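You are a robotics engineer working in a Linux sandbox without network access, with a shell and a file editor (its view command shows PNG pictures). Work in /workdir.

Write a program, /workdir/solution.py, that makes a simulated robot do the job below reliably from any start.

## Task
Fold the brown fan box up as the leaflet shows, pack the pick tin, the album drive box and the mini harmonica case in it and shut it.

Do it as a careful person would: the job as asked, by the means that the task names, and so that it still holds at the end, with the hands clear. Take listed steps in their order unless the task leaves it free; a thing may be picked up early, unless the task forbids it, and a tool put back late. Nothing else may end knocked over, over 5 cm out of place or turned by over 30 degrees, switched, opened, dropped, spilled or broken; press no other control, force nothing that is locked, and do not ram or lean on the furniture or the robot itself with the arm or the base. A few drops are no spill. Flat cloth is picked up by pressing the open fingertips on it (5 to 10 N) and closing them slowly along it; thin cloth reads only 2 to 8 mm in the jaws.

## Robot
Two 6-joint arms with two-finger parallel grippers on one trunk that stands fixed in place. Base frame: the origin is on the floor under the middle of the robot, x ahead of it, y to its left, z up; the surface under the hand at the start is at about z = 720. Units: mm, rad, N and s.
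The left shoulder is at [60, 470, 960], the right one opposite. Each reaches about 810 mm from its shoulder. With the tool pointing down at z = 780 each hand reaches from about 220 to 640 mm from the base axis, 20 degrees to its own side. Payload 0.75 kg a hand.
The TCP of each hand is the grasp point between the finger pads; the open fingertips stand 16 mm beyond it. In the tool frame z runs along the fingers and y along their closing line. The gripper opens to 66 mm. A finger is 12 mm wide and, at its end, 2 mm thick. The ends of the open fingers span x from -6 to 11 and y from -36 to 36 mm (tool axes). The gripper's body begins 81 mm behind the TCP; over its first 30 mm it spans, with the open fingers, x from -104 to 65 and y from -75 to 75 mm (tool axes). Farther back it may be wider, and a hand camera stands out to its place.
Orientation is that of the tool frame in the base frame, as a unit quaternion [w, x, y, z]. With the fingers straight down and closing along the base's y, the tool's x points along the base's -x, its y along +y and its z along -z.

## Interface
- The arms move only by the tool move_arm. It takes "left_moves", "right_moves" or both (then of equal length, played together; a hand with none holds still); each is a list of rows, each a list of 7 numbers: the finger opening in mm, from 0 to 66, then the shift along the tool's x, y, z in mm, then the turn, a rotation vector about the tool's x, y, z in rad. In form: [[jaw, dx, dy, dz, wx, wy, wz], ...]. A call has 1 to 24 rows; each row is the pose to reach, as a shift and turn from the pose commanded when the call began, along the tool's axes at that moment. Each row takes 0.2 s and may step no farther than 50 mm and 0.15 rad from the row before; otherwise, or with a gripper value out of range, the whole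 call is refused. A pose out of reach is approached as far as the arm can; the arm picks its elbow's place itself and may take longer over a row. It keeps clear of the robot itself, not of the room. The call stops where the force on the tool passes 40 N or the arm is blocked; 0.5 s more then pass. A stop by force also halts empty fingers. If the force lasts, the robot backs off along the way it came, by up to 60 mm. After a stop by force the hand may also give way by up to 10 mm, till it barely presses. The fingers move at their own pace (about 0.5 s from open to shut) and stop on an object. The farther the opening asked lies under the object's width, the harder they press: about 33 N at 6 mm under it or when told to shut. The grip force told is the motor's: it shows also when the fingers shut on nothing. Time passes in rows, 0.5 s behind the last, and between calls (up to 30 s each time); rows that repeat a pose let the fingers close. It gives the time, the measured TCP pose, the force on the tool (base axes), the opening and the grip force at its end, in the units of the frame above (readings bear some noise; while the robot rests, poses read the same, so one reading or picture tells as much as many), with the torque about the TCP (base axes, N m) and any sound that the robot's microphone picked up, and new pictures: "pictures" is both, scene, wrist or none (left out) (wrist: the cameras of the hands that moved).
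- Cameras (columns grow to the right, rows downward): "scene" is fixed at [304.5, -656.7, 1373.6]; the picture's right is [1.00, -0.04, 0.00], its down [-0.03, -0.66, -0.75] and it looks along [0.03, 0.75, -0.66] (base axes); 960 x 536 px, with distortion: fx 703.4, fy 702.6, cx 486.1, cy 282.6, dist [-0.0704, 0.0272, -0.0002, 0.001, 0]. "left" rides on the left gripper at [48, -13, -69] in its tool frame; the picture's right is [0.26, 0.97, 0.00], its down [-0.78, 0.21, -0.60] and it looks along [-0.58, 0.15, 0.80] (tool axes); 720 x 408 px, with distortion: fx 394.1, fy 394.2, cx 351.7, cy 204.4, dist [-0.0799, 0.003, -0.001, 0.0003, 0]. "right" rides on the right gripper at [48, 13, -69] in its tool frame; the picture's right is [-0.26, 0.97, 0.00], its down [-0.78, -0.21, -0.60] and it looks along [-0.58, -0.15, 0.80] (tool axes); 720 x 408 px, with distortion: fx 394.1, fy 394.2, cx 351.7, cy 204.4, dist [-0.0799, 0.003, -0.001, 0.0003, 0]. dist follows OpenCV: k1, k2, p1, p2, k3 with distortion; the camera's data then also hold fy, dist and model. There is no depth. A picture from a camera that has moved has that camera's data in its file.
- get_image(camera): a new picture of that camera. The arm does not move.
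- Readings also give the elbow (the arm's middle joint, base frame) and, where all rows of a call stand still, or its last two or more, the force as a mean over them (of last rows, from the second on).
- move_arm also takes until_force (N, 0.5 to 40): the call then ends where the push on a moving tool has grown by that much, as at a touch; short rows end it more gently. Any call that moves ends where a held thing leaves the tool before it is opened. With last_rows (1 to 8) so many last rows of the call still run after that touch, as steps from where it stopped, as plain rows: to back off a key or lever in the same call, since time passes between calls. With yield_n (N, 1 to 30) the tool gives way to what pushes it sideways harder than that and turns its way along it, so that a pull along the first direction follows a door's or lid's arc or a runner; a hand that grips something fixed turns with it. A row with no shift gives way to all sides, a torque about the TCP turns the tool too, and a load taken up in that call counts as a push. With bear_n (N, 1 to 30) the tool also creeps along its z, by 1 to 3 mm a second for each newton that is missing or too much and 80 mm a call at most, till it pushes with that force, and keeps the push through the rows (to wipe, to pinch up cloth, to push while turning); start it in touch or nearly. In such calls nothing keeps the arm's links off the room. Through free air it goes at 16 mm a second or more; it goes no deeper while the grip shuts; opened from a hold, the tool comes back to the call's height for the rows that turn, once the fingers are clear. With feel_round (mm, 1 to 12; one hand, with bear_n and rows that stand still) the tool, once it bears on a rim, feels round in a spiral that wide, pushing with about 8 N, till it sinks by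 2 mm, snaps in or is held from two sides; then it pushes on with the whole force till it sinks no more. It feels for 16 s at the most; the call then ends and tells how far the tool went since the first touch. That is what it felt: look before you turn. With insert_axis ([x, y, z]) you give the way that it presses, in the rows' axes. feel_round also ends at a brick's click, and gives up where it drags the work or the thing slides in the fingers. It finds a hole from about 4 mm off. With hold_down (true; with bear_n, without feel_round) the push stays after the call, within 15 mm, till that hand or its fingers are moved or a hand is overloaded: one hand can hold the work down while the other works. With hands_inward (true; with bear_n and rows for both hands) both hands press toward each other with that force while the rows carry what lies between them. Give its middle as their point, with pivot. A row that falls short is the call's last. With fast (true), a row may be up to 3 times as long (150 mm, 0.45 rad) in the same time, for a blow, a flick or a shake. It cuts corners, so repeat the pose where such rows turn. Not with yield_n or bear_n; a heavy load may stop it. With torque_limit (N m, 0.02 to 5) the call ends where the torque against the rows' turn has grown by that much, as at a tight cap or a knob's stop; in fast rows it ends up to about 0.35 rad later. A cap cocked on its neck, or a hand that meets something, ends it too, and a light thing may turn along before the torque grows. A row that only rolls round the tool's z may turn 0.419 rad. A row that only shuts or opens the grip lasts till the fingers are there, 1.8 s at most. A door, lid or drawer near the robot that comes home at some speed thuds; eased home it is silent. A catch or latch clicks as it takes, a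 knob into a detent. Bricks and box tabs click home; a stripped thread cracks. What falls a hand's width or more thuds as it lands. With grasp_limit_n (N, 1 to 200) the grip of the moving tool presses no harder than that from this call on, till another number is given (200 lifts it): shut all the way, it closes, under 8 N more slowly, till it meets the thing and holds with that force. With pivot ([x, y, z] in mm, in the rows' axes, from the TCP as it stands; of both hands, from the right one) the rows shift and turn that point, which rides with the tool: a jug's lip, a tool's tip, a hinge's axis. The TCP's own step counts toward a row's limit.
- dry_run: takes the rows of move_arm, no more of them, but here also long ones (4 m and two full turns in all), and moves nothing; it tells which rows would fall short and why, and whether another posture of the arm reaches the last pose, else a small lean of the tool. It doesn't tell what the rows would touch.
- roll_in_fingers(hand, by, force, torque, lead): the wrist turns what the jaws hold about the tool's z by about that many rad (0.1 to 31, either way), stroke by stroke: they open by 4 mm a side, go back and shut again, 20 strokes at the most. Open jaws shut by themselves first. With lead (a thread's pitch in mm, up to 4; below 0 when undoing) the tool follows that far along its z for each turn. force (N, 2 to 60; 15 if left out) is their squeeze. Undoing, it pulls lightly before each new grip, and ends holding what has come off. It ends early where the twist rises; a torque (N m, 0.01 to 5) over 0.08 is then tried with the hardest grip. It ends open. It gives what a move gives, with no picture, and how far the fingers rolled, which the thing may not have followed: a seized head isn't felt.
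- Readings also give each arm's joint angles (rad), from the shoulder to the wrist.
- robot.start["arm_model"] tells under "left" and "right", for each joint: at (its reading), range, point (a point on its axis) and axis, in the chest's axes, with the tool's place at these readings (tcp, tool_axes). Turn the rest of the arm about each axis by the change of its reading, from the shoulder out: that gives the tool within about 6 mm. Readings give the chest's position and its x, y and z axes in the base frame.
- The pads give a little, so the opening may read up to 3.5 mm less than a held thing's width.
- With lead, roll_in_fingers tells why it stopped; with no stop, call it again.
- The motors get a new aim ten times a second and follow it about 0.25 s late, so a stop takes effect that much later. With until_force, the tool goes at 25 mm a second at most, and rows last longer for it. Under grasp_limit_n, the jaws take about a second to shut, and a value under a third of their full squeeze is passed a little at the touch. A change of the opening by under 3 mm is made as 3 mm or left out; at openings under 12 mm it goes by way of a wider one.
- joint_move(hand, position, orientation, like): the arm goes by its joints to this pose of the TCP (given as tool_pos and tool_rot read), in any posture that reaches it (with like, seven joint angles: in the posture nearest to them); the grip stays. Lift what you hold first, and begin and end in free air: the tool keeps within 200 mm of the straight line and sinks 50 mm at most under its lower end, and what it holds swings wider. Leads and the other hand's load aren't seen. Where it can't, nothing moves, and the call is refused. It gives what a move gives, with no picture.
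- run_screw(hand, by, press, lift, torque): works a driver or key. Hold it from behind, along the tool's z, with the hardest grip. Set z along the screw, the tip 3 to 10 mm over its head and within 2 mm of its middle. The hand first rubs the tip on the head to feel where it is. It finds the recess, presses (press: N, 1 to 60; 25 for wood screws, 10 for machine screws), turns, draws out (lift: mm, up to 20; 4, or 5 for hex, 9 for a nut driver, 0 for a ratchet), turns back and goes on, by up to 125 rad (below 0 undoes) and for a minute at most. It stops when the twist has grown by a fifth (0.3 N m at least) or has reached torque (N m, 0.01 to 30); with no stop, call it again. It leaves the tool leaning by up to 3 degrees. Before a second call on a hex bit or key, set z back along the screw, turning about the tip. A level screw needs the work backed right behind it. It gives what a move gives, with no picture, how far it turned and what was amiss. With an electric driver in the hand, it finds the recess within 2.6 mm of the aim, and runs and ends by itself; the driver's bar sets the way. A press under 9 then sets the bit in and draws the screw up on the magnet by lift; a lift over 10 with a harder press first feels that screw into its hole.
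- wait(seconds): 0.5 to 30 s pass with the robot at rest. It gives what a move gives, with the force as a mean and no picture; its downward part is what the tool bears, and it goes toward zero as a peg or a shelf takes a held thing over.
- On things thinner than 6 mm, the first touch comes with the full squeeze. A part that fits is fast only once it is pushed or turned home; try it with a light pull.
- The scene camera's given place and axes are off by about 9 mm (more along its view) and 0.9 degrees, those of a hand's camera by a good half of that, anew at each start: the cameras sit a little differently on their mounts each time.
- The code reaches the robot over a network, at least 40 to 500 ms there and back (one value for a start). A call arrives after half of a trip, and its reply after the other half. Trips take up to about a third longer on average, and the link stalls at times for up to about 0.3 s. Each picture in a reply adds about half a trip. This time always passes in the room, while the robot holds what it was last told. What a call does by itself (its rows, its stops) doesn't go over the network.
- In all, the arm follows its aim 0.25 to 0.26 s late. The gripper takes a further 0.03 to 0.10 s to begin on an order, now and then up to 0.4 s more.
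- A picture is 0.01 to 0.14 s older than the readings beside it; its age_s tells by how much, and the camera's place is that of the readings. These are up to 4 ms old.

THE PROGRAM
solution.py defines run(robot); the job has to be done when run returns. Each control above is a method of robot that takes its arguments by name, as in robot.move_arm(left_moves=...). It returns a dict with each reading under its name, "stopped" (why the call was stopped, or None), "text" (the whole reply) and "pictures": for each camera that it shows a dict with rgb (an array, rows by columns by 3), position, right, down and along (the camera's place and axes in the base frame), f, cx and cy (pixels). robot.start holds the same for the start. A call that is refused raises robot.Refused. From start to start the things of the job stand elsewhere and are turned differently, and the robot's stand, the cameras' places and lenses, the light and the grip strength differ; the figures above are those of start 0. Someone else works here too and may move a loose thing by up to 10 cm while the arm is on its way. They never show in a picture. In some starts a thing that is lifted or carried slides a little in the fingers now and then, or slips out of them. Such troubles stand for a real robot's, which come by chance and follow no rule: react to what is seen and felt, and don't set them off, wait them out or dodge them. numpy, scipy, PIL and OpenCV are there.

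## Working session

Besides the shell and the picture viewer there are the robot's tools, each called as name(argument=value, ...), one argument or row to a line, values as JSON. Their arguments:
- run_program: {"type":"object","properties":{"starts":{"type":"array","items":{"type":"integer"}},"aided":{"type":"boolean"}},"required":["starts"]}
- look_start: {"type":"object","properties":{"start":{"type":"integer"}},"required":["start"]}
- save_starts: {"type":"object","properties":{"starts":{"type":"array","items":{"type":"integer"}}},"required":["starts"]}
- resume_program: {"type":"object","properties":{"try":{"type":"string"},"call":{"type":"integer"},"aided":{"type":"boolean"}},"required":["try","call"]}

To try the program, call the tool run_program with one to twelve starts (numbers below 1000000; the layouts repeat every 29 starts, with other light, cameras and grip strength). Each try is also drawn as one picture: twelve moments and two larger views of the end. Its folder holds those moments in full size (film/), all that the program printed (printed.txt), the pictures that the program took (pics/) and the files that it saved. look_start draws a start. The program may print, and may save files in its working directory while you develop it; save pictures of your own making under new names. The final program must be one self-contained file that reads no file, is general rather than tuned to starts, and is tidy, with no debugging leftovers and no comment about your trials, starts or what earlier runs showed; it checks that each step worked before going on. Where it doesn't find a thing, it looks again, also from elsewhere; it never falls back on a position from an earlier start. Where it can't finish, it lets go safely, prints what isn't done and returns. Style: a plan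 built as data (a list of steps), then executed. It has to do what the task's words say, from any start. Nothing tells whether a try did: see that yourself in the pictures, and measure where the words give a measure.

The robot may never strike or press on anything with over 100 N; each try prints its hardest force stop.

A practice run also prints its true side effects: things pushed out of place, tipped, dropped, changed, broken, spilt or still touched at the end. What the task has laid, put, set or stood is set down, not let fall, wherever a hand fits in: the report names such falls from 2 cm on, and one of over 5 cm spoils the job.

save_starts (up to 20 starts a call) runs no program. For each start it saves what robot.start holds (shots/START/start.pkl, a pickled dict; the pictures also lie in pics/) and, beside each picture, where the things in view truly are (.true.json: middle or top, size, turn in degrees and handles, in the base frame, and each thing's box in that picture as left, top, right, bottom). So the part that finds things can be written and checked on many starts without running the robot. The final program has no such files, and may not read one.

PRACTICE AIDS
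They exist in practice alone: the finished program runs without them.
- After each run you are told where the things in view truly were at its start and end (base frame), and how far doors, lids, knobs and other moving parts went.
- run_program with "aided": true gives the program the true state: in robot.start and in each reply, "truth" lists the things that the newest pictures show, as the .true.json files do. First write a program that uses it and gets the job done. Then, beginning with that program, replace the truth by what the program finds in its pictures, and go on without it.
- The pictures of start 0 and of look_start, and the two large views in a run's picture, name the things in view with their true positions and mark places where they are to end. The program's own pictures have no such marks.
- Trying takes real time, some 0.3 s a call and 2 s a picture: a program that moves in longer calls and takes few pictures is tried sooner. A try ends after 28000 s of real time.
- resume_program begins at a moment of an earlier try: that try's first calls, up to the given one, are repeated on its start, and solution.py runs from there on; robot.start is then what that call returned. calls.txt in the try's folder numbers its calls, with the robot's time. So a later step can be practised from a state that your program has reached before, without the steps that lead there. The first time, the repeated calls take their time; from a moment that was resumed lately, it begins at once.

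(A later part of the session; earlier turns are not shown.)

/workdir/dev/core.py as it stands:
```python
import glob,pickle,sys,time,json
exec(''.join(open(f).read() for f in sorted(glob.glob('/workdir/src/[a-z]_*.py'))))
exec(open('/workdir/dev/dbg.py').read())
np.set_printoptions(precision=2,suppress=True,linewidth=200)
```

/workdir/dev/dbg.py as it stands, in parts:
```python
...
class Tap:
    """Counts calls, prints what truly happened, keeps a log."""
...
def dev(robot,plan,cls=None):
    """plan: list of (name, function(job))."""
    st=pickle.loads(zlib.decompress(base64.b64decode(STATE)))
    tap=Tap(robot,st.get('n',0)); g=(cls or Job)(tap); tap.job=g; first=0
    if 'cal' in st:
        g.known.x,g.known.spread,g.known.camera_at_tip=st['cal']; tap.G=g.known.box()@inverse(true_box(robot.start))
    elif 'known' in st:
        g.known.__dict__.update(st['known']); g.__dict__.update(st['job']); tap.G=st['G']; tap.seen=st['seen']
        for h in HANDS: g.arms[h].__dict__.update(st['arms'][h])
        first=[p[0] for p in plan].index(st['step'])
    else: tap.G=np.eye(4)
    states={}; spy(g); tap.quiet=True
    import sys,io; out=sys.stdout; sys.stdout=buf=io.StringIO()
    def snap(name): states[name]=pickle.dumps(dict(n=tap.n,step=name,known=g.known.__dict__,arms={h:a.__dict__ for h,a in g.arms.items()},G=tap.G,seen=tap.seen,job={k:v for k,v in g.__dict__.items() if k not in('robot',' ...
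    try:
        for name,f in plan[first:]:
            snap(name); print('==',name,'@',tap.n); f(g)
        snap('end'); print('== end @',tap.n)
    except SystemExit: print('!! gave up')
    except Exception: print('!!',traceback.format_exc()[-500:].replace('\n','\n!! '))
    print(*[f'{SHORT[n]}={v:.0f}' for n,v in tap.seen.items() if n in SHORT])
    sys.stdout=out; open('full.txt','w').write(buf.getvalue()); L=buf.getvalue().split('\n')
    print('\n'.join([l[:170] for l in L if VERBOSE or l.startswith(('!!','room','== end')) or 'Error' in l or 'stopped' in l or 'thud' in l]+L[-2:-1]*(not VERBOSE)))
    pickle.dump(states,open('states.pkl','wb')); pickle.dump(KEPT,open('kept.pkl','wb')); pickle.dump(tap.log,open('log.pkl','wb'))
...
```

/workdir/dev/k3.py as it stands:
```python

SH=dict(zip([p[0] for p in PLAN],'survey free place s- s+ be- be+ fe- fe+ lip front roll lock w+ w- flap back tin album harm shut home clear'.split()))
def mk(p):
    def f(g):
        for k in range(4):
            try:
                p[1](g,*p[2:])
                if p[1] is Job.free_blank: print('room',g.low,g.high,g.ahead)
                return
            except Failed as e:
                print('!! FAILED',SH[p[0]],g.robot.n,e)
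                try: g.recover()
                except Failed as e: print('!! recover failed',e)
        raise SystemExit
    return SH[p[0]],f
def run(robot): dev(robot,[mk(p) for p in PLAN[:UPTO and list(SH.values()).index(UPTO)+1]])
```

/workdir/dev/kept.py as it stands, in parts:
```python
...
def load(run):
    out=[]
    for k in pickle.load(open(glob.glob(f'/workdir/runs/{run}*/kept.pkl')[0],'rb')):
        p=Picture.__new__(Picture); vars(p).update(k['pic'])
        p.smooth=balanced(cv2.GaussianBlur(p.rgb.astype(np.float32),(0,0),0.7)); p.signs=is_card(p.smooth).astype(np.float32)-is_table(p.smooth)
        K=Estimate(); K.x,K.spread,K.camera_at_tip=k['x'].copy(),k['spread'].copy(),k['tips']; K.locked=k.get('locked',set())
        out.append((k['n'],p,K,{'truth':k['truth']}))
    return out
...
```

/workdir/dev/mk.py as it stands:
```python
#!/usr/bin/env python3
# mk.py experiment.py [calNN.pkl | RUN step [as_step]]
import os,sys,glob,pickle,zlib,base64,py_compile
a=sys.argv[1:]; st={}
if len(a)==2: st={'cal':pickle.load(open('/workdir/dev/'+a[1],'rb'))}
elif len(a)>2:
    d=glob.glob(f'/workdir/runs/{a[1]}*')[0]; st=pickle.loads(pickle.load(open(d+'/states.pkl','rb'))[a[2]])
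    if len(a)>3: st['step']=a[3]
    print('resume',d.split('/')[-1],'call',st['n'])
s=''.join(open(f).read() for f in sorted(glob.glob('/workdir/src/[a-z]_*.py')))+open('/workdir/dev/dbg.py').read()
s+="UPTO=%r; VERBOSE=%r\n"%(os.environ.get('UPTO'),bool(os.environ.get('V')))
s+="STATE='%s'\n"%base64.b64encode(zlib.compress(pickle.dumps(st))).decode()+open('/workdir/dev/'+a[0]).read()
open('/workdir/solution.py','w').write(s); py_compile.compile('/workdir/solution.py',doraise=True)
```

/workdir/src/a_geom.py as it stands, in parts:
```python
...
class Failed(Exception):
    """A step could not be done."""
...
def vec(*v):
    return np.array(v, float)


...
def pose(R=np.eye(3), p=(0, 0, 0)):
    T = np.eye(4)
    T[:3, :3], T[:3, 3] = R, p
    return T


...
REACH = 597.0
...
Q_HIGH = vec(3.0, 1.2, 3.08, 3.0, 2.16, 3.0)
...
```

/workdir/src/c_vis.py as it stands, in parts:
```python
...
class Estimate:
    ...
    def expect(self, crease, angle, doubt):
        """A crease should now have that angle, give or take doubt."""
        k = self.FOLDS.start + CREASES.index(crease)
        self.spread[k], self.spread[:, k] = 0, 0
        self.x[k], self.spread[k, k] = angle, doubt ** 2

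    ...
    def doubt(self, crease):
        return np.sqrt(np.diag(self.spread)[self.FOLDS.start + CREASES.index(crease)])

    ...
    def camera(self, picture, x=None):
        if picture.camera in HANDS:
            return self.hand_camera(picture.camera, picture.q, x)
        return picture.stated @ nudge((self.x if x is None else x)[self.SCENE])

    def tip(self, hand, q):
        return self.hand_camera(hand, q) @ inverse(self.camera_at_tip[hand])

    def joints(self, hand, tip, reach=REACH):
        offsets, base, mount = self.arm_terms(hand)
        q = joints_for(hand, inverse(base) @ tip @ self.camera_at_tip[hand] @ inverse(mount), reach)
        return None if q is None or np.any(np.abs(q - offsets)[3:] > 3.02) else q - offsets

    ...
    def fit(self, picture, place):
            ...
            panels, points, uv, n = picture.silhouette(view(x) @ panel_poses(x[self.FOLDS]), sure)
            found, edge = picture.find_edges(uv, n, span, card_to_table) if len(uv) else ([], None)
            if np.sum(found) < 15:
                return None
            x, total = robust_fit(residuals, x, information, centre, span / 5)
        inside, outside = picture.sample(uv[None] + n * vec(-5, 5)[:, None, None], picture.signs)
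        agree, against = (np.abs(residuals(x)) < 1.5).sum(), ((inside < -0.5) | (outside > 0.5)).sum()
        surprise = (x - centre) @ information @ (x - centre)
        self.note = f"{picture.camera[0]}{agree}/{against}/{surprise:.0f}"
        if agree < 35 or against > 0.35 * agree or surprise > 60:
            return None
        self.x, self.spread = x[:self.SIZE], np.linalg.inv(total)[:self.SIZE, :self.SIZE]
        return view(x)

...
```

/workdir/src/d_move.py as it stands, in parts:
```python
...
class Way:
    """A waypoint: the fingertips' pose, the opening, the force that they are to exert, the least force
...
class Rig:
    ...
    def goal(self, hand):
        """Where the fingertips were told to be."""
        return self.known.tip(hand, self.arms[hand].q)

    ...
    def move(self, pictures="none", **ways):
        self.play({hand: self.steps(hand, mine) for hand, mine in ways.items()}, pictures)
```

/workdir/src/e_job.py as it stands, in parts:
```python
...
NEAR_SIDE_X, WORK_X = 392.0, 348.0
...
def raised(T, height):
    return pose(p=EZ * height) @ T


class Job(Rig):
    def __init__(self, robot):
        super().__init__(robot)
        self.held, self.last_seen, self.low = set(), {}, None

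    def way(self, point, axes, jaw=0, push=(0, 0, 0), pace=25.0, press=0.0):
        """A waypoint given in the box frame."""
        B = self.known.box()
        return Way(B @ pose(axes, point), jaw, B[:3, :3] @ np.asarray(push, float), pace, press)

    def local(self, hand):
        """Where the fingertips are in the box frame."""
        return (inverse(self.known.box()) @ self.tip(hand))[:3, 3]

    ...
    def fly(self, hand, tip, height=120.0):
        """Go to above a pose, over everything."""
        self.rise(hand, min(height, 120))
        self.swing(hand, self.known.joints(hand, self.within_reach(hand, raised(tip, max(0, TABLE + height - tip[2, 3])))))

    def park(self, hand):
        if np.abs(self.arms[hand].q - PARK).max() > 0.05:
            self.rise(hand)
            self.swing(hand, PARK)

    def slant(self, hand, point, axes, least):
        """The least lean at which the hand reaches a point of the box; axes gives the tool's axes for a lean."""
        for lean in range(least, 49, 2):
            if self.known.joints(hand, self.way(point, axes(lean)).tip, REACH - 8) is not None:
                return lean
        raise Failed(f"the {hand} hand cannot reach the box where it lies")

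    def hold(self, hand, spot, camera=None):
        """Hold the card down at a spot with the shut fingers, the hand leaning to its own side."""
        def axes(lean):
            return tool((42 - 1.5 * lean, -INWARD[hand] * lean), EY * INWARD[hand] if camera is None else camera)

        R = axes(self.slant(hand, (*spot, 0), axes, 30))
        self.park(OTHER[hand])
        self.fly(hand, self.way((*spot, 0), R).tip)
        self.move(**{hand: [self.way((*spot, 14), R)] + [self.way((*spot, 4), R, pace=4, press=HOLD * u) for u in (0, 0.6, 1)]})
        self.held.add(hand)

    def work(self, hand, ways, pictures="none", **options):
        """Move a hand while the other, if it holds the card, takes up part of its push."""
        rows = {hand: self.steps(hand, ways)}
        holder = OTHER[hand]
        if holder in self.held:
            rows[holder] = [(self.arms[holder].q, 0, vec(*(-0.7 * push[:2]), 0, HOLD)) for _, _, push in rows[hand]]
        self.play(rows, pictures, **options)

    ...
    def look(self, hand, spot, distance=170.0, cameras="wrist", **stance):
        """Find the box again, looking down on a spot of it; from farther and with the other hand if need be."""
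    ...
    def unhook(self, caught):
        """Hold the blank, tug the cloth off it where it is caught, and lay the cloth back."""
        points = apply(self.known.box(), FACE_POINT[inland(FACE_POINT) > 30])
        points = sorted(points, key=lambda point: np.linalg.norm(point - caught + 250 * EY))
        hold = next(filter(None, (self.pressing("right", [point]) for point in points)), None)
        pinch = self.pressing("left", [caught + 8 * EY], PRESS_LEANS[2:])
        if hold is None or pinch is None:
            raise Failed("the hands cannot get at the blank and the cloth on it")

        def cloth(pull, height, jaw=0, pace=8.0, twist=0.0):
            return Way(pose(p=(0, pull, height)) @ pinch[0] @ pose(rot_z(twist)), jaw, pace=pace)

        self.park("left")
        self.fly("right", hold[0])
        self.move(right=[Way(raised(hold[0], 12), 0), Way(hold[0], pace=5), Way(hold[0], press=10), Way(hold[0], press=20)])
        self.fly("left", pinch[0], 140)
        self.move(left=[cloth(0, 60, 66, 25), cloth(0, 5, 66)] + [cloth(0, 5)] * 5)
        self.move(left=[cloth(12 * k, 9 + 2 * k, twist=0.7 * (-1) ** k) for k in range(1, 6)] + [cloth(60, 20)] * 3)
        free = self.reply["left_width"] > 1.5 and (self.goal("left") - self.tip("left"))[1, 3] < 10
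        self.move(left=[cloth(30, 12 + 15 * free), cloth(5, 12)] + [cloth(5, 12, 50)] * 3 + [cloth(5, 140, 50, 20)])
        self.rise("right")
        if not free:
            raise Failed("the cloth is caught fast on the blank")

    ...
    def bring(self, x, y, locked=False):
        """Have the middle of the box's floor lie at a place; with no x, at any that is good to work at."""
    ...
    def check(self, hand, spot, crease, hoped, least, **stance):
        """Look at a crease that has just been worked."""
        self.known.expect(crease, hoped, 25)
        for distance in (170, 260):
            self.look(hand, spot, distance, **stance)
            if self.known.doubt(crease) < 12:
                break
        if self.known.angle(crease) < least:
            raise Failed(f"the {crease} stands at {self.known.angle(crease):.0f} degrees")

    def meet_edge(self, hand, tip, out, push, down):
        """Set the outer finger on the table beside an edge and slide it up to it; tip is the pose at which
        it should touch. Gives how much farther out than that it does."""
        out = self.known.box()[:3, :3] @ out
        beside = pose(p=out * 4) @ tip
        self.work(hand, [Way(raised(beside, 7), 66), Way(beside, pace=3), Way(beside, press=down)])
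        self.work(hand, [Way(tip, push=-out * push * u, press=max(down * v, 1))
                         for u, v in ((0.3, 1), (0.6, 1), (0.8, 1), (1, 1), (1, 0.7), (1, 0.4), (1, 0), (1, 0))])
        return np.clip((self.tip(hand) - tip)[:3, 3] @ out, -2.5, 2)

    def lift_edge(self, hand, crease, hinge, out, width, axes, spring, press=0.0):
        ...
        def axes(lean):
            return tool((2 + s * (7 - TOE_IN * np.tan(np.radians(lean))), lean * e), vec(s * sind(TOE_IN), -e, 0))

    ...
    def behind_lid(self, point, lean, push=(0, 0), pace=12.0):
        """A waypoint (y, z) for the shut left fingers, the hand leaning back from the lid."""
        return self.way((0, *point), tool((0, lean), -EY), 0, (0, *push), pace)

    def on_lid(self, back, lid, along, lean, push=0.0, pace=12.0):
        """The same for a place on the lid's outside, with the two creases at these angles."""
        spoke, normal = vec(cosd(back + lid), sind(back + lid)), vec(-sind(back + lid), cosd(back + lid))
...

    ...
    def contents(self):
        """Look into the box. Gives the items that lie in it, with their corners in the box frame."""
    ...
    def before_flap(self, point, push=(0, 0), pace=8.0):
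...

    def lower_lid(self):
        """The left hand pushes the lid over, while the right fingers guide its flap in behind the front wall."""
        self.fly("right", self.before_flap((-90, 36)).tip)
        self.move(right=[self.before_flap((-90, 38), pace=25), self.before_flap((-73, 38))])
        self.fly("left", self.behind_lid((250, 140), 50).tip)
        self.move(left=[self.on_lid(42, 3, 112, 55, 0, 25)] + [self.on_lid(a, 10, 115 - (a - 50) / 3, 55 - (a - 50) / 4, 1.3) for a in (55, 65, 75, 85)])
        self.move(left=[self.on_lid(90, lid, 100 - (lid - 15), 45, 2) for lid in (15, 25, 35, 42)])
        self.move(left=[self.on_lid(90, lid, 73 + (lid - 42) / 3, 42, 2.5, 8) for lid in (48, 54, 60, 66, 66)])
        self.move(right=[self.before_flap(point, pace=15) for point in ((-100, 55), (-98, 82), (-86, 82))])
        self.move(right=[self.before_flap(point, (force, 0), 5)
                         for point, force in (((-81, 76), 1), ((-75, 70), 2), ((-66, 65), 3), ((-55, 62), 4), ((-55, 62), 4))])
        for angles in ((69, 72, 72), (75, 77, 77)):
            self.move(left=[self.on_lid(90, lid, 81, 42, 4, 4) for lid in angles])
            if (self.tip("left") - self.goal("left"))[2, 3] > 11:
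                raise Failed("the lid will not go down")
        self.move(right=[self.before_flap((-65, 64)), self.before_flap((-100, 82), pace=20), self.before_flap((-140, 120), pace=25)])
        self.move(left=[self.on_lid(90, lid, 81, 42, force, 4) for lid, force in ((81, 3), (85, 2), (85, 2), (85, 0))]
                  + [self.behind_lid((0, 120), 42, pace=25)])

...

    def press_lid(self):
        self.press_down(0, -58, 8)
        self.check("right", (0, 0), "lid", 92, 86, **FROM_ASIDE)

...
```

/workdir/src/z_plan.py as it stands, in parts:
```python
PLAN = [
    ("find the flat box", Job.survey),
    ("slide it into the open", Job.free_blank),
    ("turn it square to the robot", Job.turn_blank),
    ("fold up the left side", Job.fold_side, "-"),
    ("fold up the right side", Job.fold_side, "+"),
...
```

```bash
cd /workdir && python - <<'E'
import re
p='src/e_job.py'; s=open(p).read()
def rep(a,b):
    global s
    assert s.count(a)==1,(s.count(a),a); s=s.replace(a,b)
rep('''        self.held, self.last_seen, self.low = set(), {}, None
''','''        self.held, self.last_seen, self.low, self.lid_ajar = set(), {}, None, 64.5
''')
rep('''            if self.known.joints(hand, self.way(point, axes(lean)).tip, REACH - 8) is not None:
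                return lean
''','''            q = self.known.joints(hand, self.way(point, axes(lean)).tip, REACH - 8)
            if q is not None and q[1] < Q_HIGH[1] - 0.03:
                return lean
''')
rep('''        """Look at a crease that has just been worked."""
        self.known.expect(crease, hoped, 25)
        for distance in (170, 260):
            self.look(hand, spot, distance, **stance)
            if self.known.doubt(crease) < 12:
                break
        if self.known.angle(crease) < least:
''','''        """Look at a crease that has just been worked; from farther off too where it is unclear or too flat."""
        self.known.expect(crease, hoped, 25)
        for distance in (170, 260):
            self.look(hand, spot, distance, **stance)
            if self.known.doubt(crease) < 12 and self.known.angle(crease) >= least:
                return
            if distance == 170:
                self.known.expect(crease, self.known.angle(crease), 25)
        if self.known.angle(crease) < least:
''')
rep('''        beside = pose(p=out * 4) @ tip
        self.work(hand, [Way(raised(beside, 7), 66), Way(beside, pace=3), Way(beside, press=down)])
        self.work(hand, [Way(tip, push=-out * push * u, press=max(down * v, 1))
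                         for u, v in ((0.3, 1), (0.6, 1), (0.8, 1), (1, 1), (1, 0.7), (1, 0.4), (1, 0), (1, 0))])
        return np.clip((self.tip(hand) - tip)[:3, 3] @ out, -2.5, 2)
''','''        for farther in (0, 4, 8):
            edge, beside = (pose(p=out * gap) @ tip for gap in (farther, 4 + 1.5 * farther))
            self.work(hand, [Way(raised(beside, 7), 66), Way(beside, pace=3), Way(beside, press=down)])
            self.work(hand, [Way(edge, push=-out * push * u, press=max(down * v, 1))
                             for u, v in ((0.3, 1), (0.6, 1), (0.8, 1), (1, 1), (1, 0.7), (1, 0.4), (1, 0), (1, 0))])
            met = (self.tip(hand) - edge)[:3, 3] @ out
            if met > -6.5:
                return farther + np.clip(met, -2.5, 2)
            self.work(hand, [Way(raised(edge, 7))])
        raise Failed("the finger slides over the edge")
''')
a=s.index('    def lower_lid(self):'); b=s.index('    def press_lid(self):')
s=s[:a]+'''    def set_lid_ajar(self):
        """Push the lid over with the left hand, while the right one keeps the box from sliding. A lid that
        has been bent before is pushed at its crease first, so that its wings pass over the ears."""
        self.fly("right", self.before_flap((-90, 36)).tip)
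        self.move(right=[self.before_flap((-90, 38), pace=25), self.before_flap((-73, 38))])
        self.fly("left", self.behind_lid((250, 140), 50).tip)
        if self.known.angle("back") + self.known.angle("lid") < 68:
            self.move(left=[self.on_lid(42, 3, 112, 55, 0, 25)]
                      + [self.on_lid(back, 10, 115 - (back - 50) / 3, 55 - (back - 50) / 4, 1.3) for back in (55, 65, 75, 85)])
            self.move(left=[self.on_lid(90, lid, 100 - (lid - 15), 45, 2) for lid in (15, 25, 35, 42)])
            ways = [self.on_lid(90, lid, 73 + (lid - 42) / 3, 42, 2.5, 8) for lid in (48, 54, 60)]
        else:
            self.move(left=[self.behind_lid((135, 62), 45, pace=25)]
                      + [self.on_lid(back, 42, 18, 45, (back - 45) / 10, 8) for back in (50, 60, 70, 80, 90)])
            ways = [self.on_lid(90, lid, along, 42, force, 8) for lid, along, force in ((52, 18, 4.5), (57, 35, 3.5), (61, 60, 2.5))]
        self.move(left=ways + [self.on_lid(90, self.lid_ajar, 81, 42, 2.5, 8)] * 2)

    def tuck_flap(self):
        """The right fingers get under the flap's edge and guide it in behind the front wall while the lid comes down."""
        self.move(right=[self.before_flap(point, pace=15) for point in ((-100, 55), (-98, 82), (-86, 82))])
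        self.move(right=[self.before_flap(point, (force, 0), 5)
                         for point, force in (((-81, 76), 1), ((-75, 70), 2), ((-66, 65), 3), ((-55, 62), 4), ((-55, 62), 4))])
        _, y, z = self.local("right")
        if y + z > 7.5:
            self.lid_ajar -= 2.5
            raise Failed("the flap has got under the fingers")
        for angles in ((69, 72, 72), (75, 77, 77)):
            self.move(left=[self.on_lid(90, lid, 81, 42, 4, 4) for lid in angles])
            if (self.tip("left") - self.goal("left"))[2, 3] > 11:
                raise Failed("the lid will not go down")
        self.move(right=[self.before_flap((-65, 64)), self.before_flap((-100, 82), pace=20), self.before_flap((-140, 120), pace=25)])
        self.move(left=[self.on_lid(90, lid, 81, 42, force, 4) for lid, force in ((81, 3), (85, 2), (85, 2), (85, 0))]
                  + [self.behind_lid((0, 120), 42, pace=25)])

    def shut(self):
        self.bring(WORK_X, self.pack_y, True)
        try:
            self.set_lid_ajar()
            self.tuck_flap()
            for crease, angle in (("back", 88), ("lid", 88), ("flap", 86), ("back ear+", 90), ("back ear-", 90)):
                self.known.expect(crease, angle, 2)
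            if self.contents():
                raise Failed("the lid has sprung open")
        except Failed:
            for crease, sprung_back in (("back", 48), ("lid", 38), ("flap", 52)):
                self.known.expect(crease, sprung_back, 12)
            raise

'''+s[b:]
open(p,'w').write(s)
p='dev/mk.py'; s=open(p).read()
rep('''    d=glob.glob(f'/workdir/runs/{a[1]}*')[0]; st=pickle.loads(pickle.load(open(d+'/states.pkl','rb'))[a[2]])
    if len(a)>3: st['step']=a[3]
    print('resume',d.split('/')[-1],'call',st['n'])
''','''    st={'many':[]}
    for run in a[1].split(','):
        d=glob.glob(f'/workdir/runs/{run}*')[0]; one=pickle.loads(pickle.load(open(d+'/states.pkl','rb'))[a[2]])
        if len(a)>3: one['step']=a[3]
        one['run']=d.split('/')[-1]; one['pos']=[l['r']['right_tool_pos'] for l in pickle.load(open(d+'/log.pkl','rb')) if l['n']<=one['n'] and 'right_tool_pos' in l['r']][-1]
        st['many'].append(one); print('resume',one['run'],'call',one['n'])
''')
open(p,'w').write(s)
p='dev/dbg.py'; s=open(p).read()
rep('''    tap=Tap(robot,st.get('n',0))''','''    if 'many' in st: st=min(st['many'],key=lambda o:np.abs(vec(*o['pos'])-robot.start['right_tool_pos']).sum()); print('room: from',st['run'])
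    global RUN; RUN=st.get('run')
    tap=Tap(robot,st.get('n',0))''')
open(p,'w').write(s)
E
cat > dev/k5.py <<'E'
exec(K3)
FIRST={'088_start60':69,'088_start65':69,'088_start58':60,'088_start64':60}
class J(Job):
    def set_lid_ajar(s):
        if not hasattr(s,'once'):
            s.once=1; s.robot.quiet=False; keep=s.lid_ajar; s.lid_ajar=FIRST.get(RUN,keep); Job.set_lid_ajar(s); s.lid_ajar=keep
        else: Job.set_lid_ajar(s)
def run(robot): dev(robot,[mk(p) for p in PLAN],J)
E
python - <<'E'
s=open('/workdir/dev/k5.py').read().replace('exec(K3)',open('/workdir/dev/k3.py').read()); open('/workdir/dev/k5.py','w').write(s)
E
V=1 python dev/mk.py k5.py 088_start60,088_start65,088_start58,088_start64 shut; cd dev; OMP_NUM_THREADS=1 timeout 500 python dry.py 2 "(13,26,15,0,5)" | tail -20
```

```text
resume 088_start60 call 391
resume 088_start65 call 399
resume 088_start58 call 406
resume 088_start64 call 388multiprocessing.pool.RemoteTraceback: 
"""
Traceback (most recent call last):
  File "/workdir/dev/dry.py", line 56, in test
    try: pack(*args) if f is Job.pack else f(g,*args)
                                           ~^^^^^^^^^
  File "<string>", line 1611, in shut
  File "<string>", line 1475, in contents
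TypeError: 'NoneType' object is not subscriptable
"""

The above exception was the direct cause of the following exception:

Traceback (most recent call last):
  File "/workdir/dev/dry.py", line 65, in <module>
    with multiprocessing.Pool(2) as p: print(*filter(None,p.map(test,jobs)),sep='\n')
                                                          ~~~~~^^^^^^^^^^^
TypeError: 'NoneType' object is not subscriptable
```

resume_program(
  try="088_start60",
  call=391,
  aided=true,
)

```text
start 60: the program ran to its end; ended at 863 s after 50 calls; force stops 0; side effects: none; picture: runs/089_start60/film.png
truly, at the start (base frame, mm): brown fan box middle [401.0, 246.0, 721.0], turned 165.0 degrees; pick tin middle [342.0, -114.0, 732.0], turned -105.0 degrees; brown fan box inside top [400.0, 244.0, 723.0], turned 165.0 degrees; album drive box middle [415.0, -127.0, 733.0], turned -100.0 degrees; mini harmonica case middle [484.0, -140.0, 734.0], turned -96.0 degrees; brown fan box back wall middle [377.0, 155.0, 721.0], turned to -0.0 degrees (shut 90.0, open 0.0); brown fan box right back ear middle [270.0, 184.0, 721.0], turned to 0.0 degrees (shut 90.0, open 0.0); brown fan box right side middle [294.0, 274.0, 721.0], turned to 0.0 degrees (shut 90.0, open 0.0); brown fan box lid middle [354.0, 70.0, 721.0], turned to -0.0 degrees (shut 90.0, open 0.0); brown fan box left back ear middle [483.0, 128.0, 721.0], turned to 0.0 degrees (shut 90.0, open 0.0); brown fan box left side middle [508.0, 217.0, 721.0], turned to 0.0 degrees (shut 90.0, open 0.0); brown fan box right lid wing middle [257.0, 93.0, 721.0], turned to 0.0 degrees (shut 90.0, open 0.0); brown fan box front wall middle [425.0, 336.0, 721.0], turned to -0.0 degrees (shut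 90.0, open 0.0); merchandise tray middle [413.0, -127.0, 725.0], turned -100.0 degrees; brown fan box left lid wing middle [450.0, 42.0, 721.0], turned to 0.0 degrees (shut 90.0, open 0.0); brown fan box right front ear middle [318.0, 366.0, 721.0], turned to -0.0 degrees (shut 90.0, open 0.0)
truly, at the end (base frame, mm): brown fan box middle [368.0, 31.0, 721.0], turned 5.0 degrees; pick tin middle [413.0, 42.0, 731.0], turned -85.0 degrees; brown fan box inside top [368.0, 32.0, 723.0], turned 5.0 degrees; album drive box middle [368.0, 35.0, 732.0], turned -82.0 degrees; mini harmonica case middle [322.0, 34.0, 733.0], turned -85.0 degrees; folded tour t-shirt middle [431.0, -341.0, 772.0], turned -90.0 degrees; folded tour t-shirt middle [427.0, -339.0, 751.0], turned -89.0 degrees; tour t-shirt middle [370.0, 563.0, 756.0], its own corners (two of the hem, then the upper outer ends) [[360.0, 478.0, 722.0], [343.0, 570.0, 722.0], [471.0, 579.0, 721.0], [295.0, 505.0, 721.0]], the middle of its top edge [439.0, 650.0, 727.0], 17% lying open; folded tour t-shirt middle [427.0, -345.0, 730.0], turned -91.0 degrees; brown fan box back wall middle [362.0, 101.0, 746.0], turned to 87.4 degrees (shut 90.0, open 0.0); brown fan box right back ear middle [422.0, 101.0, 745.0], turned to 89.5 degrees (shut 90.0, open 0.0); brown fan box left back ear middle [304.0, 92.0, 745.0], turned to 89.5 degrees (shut 90.0, open 0.0); merchandise tray middle [413.0, -127.0, 725.0], turned -100.0 degrees
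truly, parts that move: brown fan box back wall turns from 90 (shut) to 0 (open) degrees: -0 at the start, -0.7 to 90.5 on the way, 87.4 at the end; brown fan box right back ear turns from 90 (shut) to 0 (open) degrees: 0 at the start, -78.6 to 154.8 on the way, 89.5 at the end; brown fan box right side turns from 90 (shut) to 0 (open) degrees: 0 at the start, 0 to 160.8 on the way, 90.7 at the end; brown fan box lid turns from 90 (shut) to 0 (open) degrees: -0 at the start, -0.1 to 92.3 on the way, 92.3 at the end; brown fan box left back ear turns from 90 (shut) to 0 (open) degrees: 0 at the start, -78.9 to 159.3 on the way, 89.5 at the end; brown fan box left side turns from 90 (shut) to 0 (open) degrees: 0 at the start, 0 to 161.1 on the way, 90.9 at the end; brown fan box right lid wing turns from 90 (shut) to 0 (open) degrees: 0 at the start, 0 to 172 on the way, 102.6 at the end; brown fan box front wall turns from 90 (shut) to 0 (open) degrees: -0 at the start, -0.2 to 90.4 on the way, 89.5 at the end
be+=88 box[12 15] 1 
407 r [ 15  22 229] e[-1  2  1] F[ -7 -10  -3] w66 |  box[12 15] 1 
   see r179/2/2   off[-7.3 -4.6] -0.1 flap=57±6(50) lid=38±2(44)
409 r [ -1 -65  29] e[-1  0  2] F[1 1 2] w32 |  
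410 r [ -1 -66  27] e[-1 -1  0] F[3 5 7] w9 | inner=96 
411 r [  3 -66  28] e[ 3 -1  1] F[6 9 0] w9 |  pic->[46  9 12] y-89 t1 alb->[ 0  5 13] y-86 t1 min->[-46   8  14] y-89 t1 box[11  3] 1 tilt 1 
412 r [ -1 -66  26] e[-1 -1 -1] F[ 5  6 -2] w30 | back=48 box[11  3] 1 
413 r [  0 -64 120] e[0 1 0] F[ 0  1 -4] w30 |  box[11  3] 1 
416 l [ 28   8 227] e[-1 -2 -1] F[-5  6 -1] w66 |  box[11  3] 1 
   see l217/5/7   off[-7.7 -3.3] -0.8 flap=57±5(50) w-=108±1(103)
418 r [  0 -74  35] e[ 0 -1 -3] F[-5 -5  2] w0 |  
419 l [  0 250 141] e[0 0 1] F[ 6  0 -4] w66 | flap=43 lid=34 pic->[46  9 11] y-83 alb->[ 0  5 12] y-80 min->[-45   7  13] y-83 box[ 9 12] 7 
420 l [-4 55 62] e[-4 -3 -2] F[-3  4  5] w0 | back=88 lid=56 be+=90 pic->[46  9 11] y-83 alb->[ 0  5 12] y-80 min->[-45   7  13] y-83 box[9 6] 6 
421 l [-4 -1 84] e[-4  0 -5] F[-3  5  4] w0 | lid=64 back=90 box[9 6] 6 
422 r [ -1 -87  79] e[-1 -1 -3] F[-5 -4  2] w0 |  box[9 6] 6 
423 r [ -2 -61  52] e[ -2  -6 -10] F[ -3 -10  -1] w0 | flap=91 box[11  6] 6 
424 l [ 2 -8 78] e[ 2 -1  1] F[-2  5 10] w0 | flap=115 lid=70 back=89 pic->[47  8 11] y-86 alb->[ 0  4 12] y-83 min->[-46   6  13] y-85 box[14 -1] 4 
425 l [ 1 -8 69] e[ 1  1 -2] F[-4  8 10] w0 | flap=122 lid=80 back=86 box[13  0] 4 
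426 r [   0 -141  119] e[ 0 -1 -1] F[ 4  4 -4] w0 | lid=82 flap=92 box[13  1] 4 
427 l [ -1   0 119] e[-1  0 -1] F[ 4 -6 -4] w0 | lid=88 flap=90 box[13  1] 4 
429 r [ 12   5 168] e[ 0 -1 -1] F[-6 -9 -1] w0 | s+=91 box[13  0] 4 
430 r [ 12   5 168] e[ 0  0 -1] F[-3 -5 -1] w66 |  box[13  0] 4 
   see r164/0/5   off[-9.3 -3.4] -0.6 flap=86±2(90) w-=108±2(103)
== home @ 430
432 r [ -2 -56  51] e[-2  2  1] F[ 0  0 -4] w0 | flap=86 inner=94 lid=92 pic->[46  7 11] y-85 alb->[ 0  4 12] y-82 min->[-46   7  13] y-85 box[13  5] 2 
433 r [ -1 -56 120] e[-1  2  0] F[-1  1 -4] w0 |  box[13  5] 2 
434 r [-103   19  136] e[-1  1  1] F[ -5 -10  -1] w0 | back=87 box[13  5] 2 
435 r [-103   19  135] e[-1  1  0] F[-4 -9 -1] w66 |  box[13  5] 2 
   see r166/0/3   off[-8.6 -1.7] -0.3 w-=108±2(102) lid=18±49(92)
437 r [-158   32  209] e[-3  2  2] F[-1  0 -4] w66 |  
   see r154/0/1   off[-7.  -2.1] -0.4 w-=108±2(102)
== clear @ 437
== end @ 441
s-=92 fe-=90 be-=89 s+=91 fe+=90 be+=90 inner=94 top=85 front=90 w+=103 w-=103 flap=86 lid=92 back=87
```

resume_program(
  try="088_start58",
  call=406,
  aided=true,
)

```text
start 58: the program ran to its end; ended at 962 s after 26 calls; force stops 1, the hardest at 40 N; side effects: none; picture: runs/090_start58/film.png
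truly, at the start (base frame, mm): brown fan box middle [345.0, 195.0, 721.0], turned 152.0 degrees; pick tin middle [312.0, -200.0, 732.0], turned -94.0 degrees; brown fan box inside top [344.0, 193.0, 723.0], turned 152.0 degrees; album drive box middle [386.0, -200.0, 733.0], turned -90.0 degrees; mini harmonica case middle [456.0, -200.0, 734.0], turned -86.0 degrees; merchandise tray middle [384.0, -200.0, 725.0], turned -90.0 degrees; brown fan box back wall middle [301.0, 113.0, 721.0], turned to -0.0 degrees (shut 90.0, open 0.0); folded tour t-shirt middle [431.0, -391.0, 772.0], turned -90.0 degrees; brown fan box left back ear middle [398.0, 61.0, 721.0], turned to 0.0 degrees (shut 90.0, open 0.0); brown fan box left side middle [443.0, 143.0, 721.0], turned to -0.0 degrees (shut 90.0, open 0.0); folded tour t-shirt middle [427.0, -389.0, 751.0], turned -89.0 degrees; brown fan box lid middle [259.0, 35.0, 721.0], turned to -0.0 degrees (shut 90.0, open 0.0); brown fan box right side middle [248.0, 247.0, 721.0], turned to 0.0 degrees (shut 90.0, open 0.0); brown fan box left lid wing middle [346.0, -15.0, 721.0], turned to 0.0 degrees (shut 90.0, open 0.0); brown fan box front wall middle [389.0, 277.0, 721.0], turned to -0.0 degrees (shut 90.0, open 0.0); folded tour t-shirt middle [427.0, -395.0, 730.0], turned -91.0 degrees
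truly, at the end (base frame, mm): brown fan box middle [363.0, -37.0, 721.0], turned 2.0 degrees; brown fan box inside top [363.0, -35.0, 723.0], turned 2.0 degrees; album drive box middle [365.0, -28.0, 732.0], turned -84.0 degrees; mini harmonica case middle [317.0, -31.0, 733.0], turned -87.0 degrees; folded tour t-shirt middle [431.0, -391.0, 772.0], turned -90.0 degrees; tour t-shirt middle [370.0, 512.0, 757.0], its own corners (two of the hem, then the upper outer ends) [[360.0, 428.0, 722.0], [343.0, 520.0, 722.0], [471.0, 529.0, 721.0], [295.0, 455.0, 721.0]], the middle of its top edge [439.0, 600.0, 727.0], 17% lying open; folded tour t-shirt middle [427.0, -389.0, 751.0], turned -89.0 degrees; folded tour t-shirt middle [427.0, -395.0, 730.0], turned -91.0 degrees; merchandise tray middle [384.0, -200.0, 725.0], turned -90.0 degrees; brown fan box wall top middle [366.0, -103.0, 770.0], turned to 86.6 degrees (shut 90.0, open 0.0); brown fan box front wall middle [366.0, -106.0, 746.0], turned to 89.4 degrees (shut 90.0, open 0.0); brown fan box left front ear middle [309.0, -105.0, 746.0], turned to 89.6 degrees (shut 90.0, open 0.0); brown fan box inner wall middle [366.0, -100.0, 746.0], turned to 93.2 degrees (shut 90.0, open 0.0); brown fan box right front ear middle [423.0, -101.0, 746.0], turned to 89.6 degrees (shut 90.0, open 0.0)
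truly, parts that move: brown fan box back wall turns from 90 (shut) to 0 (open) degrees: -0 at the start, -0.8 to 90.5 on the way, 87.5 at the end; brown fan box left back ear turns from 90 (shut) to 0 (open) degrees: 0 at the start, -78.1 to 161.1 on the way, 89.4 at the end; brown fan box left side turns from 90 (shut) to 0 (open) degrees: -0 at the start, -0 to 160.7 on the way, 89.9 at the end; brown fan box lid turns from 90 (shut) to 0 (open) degrees: -0 at the start, -0.4 to 93.1 on the way, 93.1 at the end; brown fan box right side turns from 90 (shut) to 0 (open) degrees: 0 at the start, 0 to 160.4 on the way, 89.9 at the end; brown fan box left lid wing turns from 90 (shut) to 0 (open) degrees: 0 at the start, -0.1 to 172 on the way, 102.8 at the end; brown fan box front wall turns from 90 (shut) to 0 (open) degrees: -0 at the start, -0.2 to 90.4 on the way, 89.4 at the end; brown fan box right front ear turns from 90 (shut) to 0 (open) degrees: -0 at the start, -77.2 to 153.6 on the way, 89.6 at the end
room: from 088_start58
== shut @ 406
408 r [  1 -73  37] e[ 1  0 -1] F[-5 -3  3] w7 |  
410 l [ -4  68 150] e[-4 -1 -2] F[-4  5  1] w0 | lid=14 
411 l [ -3  18 104] e[-3 -3  0] F[-3  4  5] w0 | lid=38 back=90 pic->[44  7 11] y-90 alb->[ 2  8 12] y-85 min->[-45   7  13] y-88 
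412 l [-1  1 87] e[-1  1 -4] F[-4  6  4] w0 | lid=59 
413 r [ -2 -87  81] e[-2 -1 -1] F[-4 -4  3] w0 | be+=90 
414 r [ -3 -58  56] e[-3 -3 -6] F[ -5 -10  -2] w0 | lid=56 flap=85 pic->[44  7 11] y-90 alb->[ 2  9 12] y-85 min->[-45   8  13] y-88 
415 l [ 4 -9 84] e[ 4 -2  7] F[-1  5 11] w0 | lid=61 flap=112 pic->[44  6 11] y-91 alb->[ 3  9 12] y-86 min->[-45   7  13] y-88 box[  9 -14] -0 
416 l [  2 -10  75] e[ 2 -1  4] F[-3  7 12] w0 | flap=127 lid=69 box[  9 -14] -0 
417 r [   0 -141  121] e[ 0 -1  1] F[ 5  3 -4] w0 | lid=76 back=88 flap=96 box[ 10 -14] 0 
418 l [  0   0 118] e[ 0  0 -2] F[ 5 -7 -4] w0 | lid=87 back=87 flap=91 be-=89 box[  9 -13] 0 
421 r [ 14   8 167] e[ 0  0 -1] F[-5 -7  0] w66 |  box[  9 -14] -0 
   see r265/0/13   off[-5.7  0.4] -0.2 flap=86±2(91)
== home @ 421
423 r [ -1 -58  50] e[-1  0  0] F[ 1  2 -4] w0 | flap=86 lid=93 pic->[43  6 11] y-89 alb->[ 2  9 12] y-84 min->[-46   8  13] y-87 box[11  1] 2 
424 r [ -1 -57 122] e[-1  1  2] F[ 0  1 -4] w0 |  box[11  1] 2 
426 r [-105   17  137] e[0 2 3] F[ 2  4 -2] w66 |  box[11  1] 2 
   see r163/0/6   off[-3.9 -2.1] -0.3 top=83±1(87)
428 r [-161   28  205] e[-1  1  2] F[ 0  1 -4] w66 |  
   see r235/0/1   off[-1.7 -2.6] -0.3 top=83±1(87)
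== clear @ 428
== end @ 432
s-=90 fe-=90 be-=89 s+=90 fe+=89 be+=90 inner=94 top=86 front=90 w+=104 w-=104 flap=86 lid=93 back=87
```

```bash
cd /workdir/dev; cat dry.py
```

```text
from core import *
import multiprocessing,os
class Fake:
    Refused=KeyError
    def __init__(s):
        s.start={h+'_joint angles':np.insert(PARK,2,0) for h in HANDS}; s.g=None; s.w=8
    def rep(s,**k):
        return dict({h+'_joint angles':np.insert(a.q,2,0) for h,a in s.g.arms.items()},stopped=None,text='',heard='click',**{h+'_width':s.w for h in HANDS})
    move_arm=joint_move=rep
def layout(s):
    T={}
    for f in glob.glob(f'/workdir/shots/{s}/**/*.true.json',recursive=True):
        d=json.load(open(f)); d=d if isinstance(d,list) else d.get('things',d)
        for x in d: T[x['name']]=x
    return T
def test(a):
    s,seed=a; rng=np.random.default_rng(seed*100+s); T=layout(s); t=T['album drive box']; c=vec(*t['centre']); y=np.radians(t['yaw'])
    P=np.array([c[:2]+rot_z(y)[:2,:2]@(a,b) for a in(-50,50) for b in np.linspace(-110,110,45)]); low=P[(P[:,0]>250)&(P[:,0]<480),1].max()
    r=Fake(); g=Job(r); r.g=g; high=T['folded tour t-shirt']['centre'][1]+795 if 'folded tour t-shirt' in T else min(low+540,455); K=g.known
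    if seed:
        for h in HANDS: K.x[K.ARM[h]][:6]=rng.normal(size=6)*vec(0.012,0.015,0.015,0.04,0.03,0.03)
    OB=np.array([(400,low,720),(370,high,720),(590,(low+high)/2,720)],float)
    b=T['brown fan box']; K.x[:3]=*b['centre'][:2],np.radians(b['yaw'])
    g.plan_places(OB)
    if seed: K.x[:2]+=rng.normal(size=2)*15; K.x[2]+=rng.normal()*0.15
    def look(hand,spot,distance=170,cameras='',**st):
        if OTHER[hand] not in g.held: g.park(OTHER[hand])
        tip=g.viewpoint(hand,apply(K.box(),(*spot,0)),distance,**st)
        if tip is None: notes.add('noview '+name)
        else: g.fly(hand,tip,tip[2,3]-TABLE)
    def check(hand,spot,crease,hoped,least,**st): look(hand,spot,**st); K.expect(crease,hoped,2)
    br=Job.bring
    def bring(x,y,locked=False):
        br(g,x,y,locked)
        if seed and x is not None and not g.held: K.x[0]=x+rng.uniform(-8,8); K.x[1]=y+rng.uniform(-8,8)
    def pack(n):
        g.bring(WORK_X,g.pack_y,True)
        if n not in T: return
        t=T[n]; it=Item(pose(rot_z(np.radians(t['yaw'])%np.pi),(*t['centre'][:2],724)),*ITEMS[n]); r.w=it.width
        g.fly('right',raised(g.grip(it),85)); g.take(it,(43,-1,-45)[list(ITEMS).index(n)],CARD); r.w=8
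    sl=g.slide; cnt=[]
    def slide(**p):
        if name.startswith('turn it'): cnt.append(len(p))
        sl(**p)
    g.slide=slide
    g.overview=lambda:[]; K.find=lambda *a:5; K.obstacles=lambda p:OB
    g.look,g.check,g.bring,g.calibrate=look,check,bring,lambda h:None; stat={}; notes=set()
    cf=Arm.command_for
    def spyc(a,q,push):
        P=apply(chain(a.name,q)[0],BODY+TIP); gap=P[P[:,2]<845,0].min(initial=999)-180
        if gap<2: stat[name]=(round(gap),(inverse(K.box())@K.tip(a.name,q))[:3,3].round().tolist(),round(K.x[0]))
        if abs(q[3])>2 and os.environ.get('Q'): stat[name+'Q']=(a.name[0],round(q[3],1),round(q[4],2))
        return cf(a,q,push)
    Arm.command_for=spyc; out=''
    for name,f,*args in PLAN[1:]:
        try: pack(*args) if f is Job.pack else f(g,*args)
        except Failed as e:
            out+=f' [{name}: {e} {[x.name for x in traceback.extract_tb(e.__traceback__)][1:]}]'; g.held.clear()
            if 'turn it' in name: K.x[:3]=392,g.flat_y,0
    Arm.command_for=cf
    if len(cnt)>5: out+=str(cnt)
    return f'{s}/{seed} low {low:.0f}{out} {stat or ""} {notes or ""}' if out or stat or notes else None
if __name__=='__main__':
    jobs=[(s,k) for s in (eval(sys.argv[2]) if len(sys.argv)>2 else range(29)) for k in range(int(sys.argv[1]))]
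    with multiprocessing.Pool(2) as p: print(*filter(None,p.map(test,jobs)),sep='\n')
```

```bash
cd /workdir && python - <<'E'
def edit(p,*pairs):
    s=open(p).read()
    for a,b in pairs:
        assert s.count(a)==1,(s.count(a),a); s=s.replace(a,b)
    open(p,'w').write(s)
edit('src/e_job.py',('set(), {}, None, 64.5','set(), {}, None, 64.0'),
('''        self.fly("right", self.before_flap((-90, 36)).tip)
''','''        self.park("left")
        self.fly("right", self.before_flap((-90, 36)).tip)
'''),('''            if self.contents():
''','''            if len(self.contents()) > 1:
'''))
edit('src/c_vis.py',('''        self.note = f"{picture.camera[0]}{agree}/{against}/{surprise:.0f}"
''',''))
edit('dev/mk.py',('''s+="UPTO''','''s=s.replace("        if agree < 35 or",\'\'\'        self.note = f"{picture.camera[0]}{agree}/{against}/{surprise:.0f}"\\n        if agree < 35 or\'\'\')
s+="UPTO'''))
edit('dev/dry.py',('g.overview=lambda:[];','g.contents=lambda:{}; g.overview=lambda:[];'))
E
cd dev; time OMP_NUM_THREADS=1 timeout 560 python dry.py 2 | cut -c1-260
```

```text
1/1 low -298 [turn in the right back ear: the left hand cannot reach the box where it lies ['fold_ear', '<genexpr>', 'slant']]  
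13/1 low -49 [turn in the right front ear: the right hand cannot reach the box where it lies ['fold_ear', '<genexpr>', 'slant']]  
27/1 low -93 {'pack the pick tin': (1, [-75.0, -143.0, 38.0], 351)} 
real	0m38.370s
user	1m10.109s
sys	0m0.088s
```

```bash
cd /workdir && cat > dev/edit.py <<'E'
def edit(p,*pairs):
    s=open(p).read()
    for a,b in pairs:
        assert s.count(a)==1,(s.count(a),a); s=s.replace(a,b)
    open(p,'w').write(s)
E
python - <<'E'
import sys; sys.path.insert(0,'dev')
from edit import edit
edit('src/e_job.py',('''    def slant(self, hand, point, axes, least):
        """The least lean at which the hand reaches a point of the box; axes gives the tool's axes for a lean."""
        for lean in range(least, 49, 2):
            q = self.known.joints(hand, self.way(point, axes(lean)).tip, REACH - 8)
            if q is not None and q[1] < Q_HIGH[1] - 0.03:
                return lean
''','''    def slant(self, hand, point, axes, least, spare=0.0):
        """The least lean at which the hand reaches a point of the box, if possible with so much of the
        shoulder's travel to spare; axes gives the tool's axes for a lean."""
        for lowest in (Q_HIGH[1] - spare, Q_HIGH[1]):
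            for lean in range(least, 49, 2):
                q = self.known.joints(hand, self.way(point, axes(lean)).tip, REACH - 8)
                if q is not None and q[1] <= lowest:
                    return lean
'''),("axes(self.slant(hand, (*spot, 0), axes, 30))","axes(self.slant(hand, (*spot, 0), axes, 30, 0.03))"))
E
cd dev; time OMP_NUM_THREADS=1 timeout 560 python dry.py 4 | cut -c1-260; cd ..; python dev/mk.py k3.py
```

```text
26/2 low -164 {'turn in the left front ear': (1, [-98.0, -72.0, 13.0], 372)} 
27/1 low -93 {'pack the pick tin': (1, [-75.0, -143.0, 38.0], 351)} 
real	1m11.923s
user	2m22.010s
sys	0m0.060s
```

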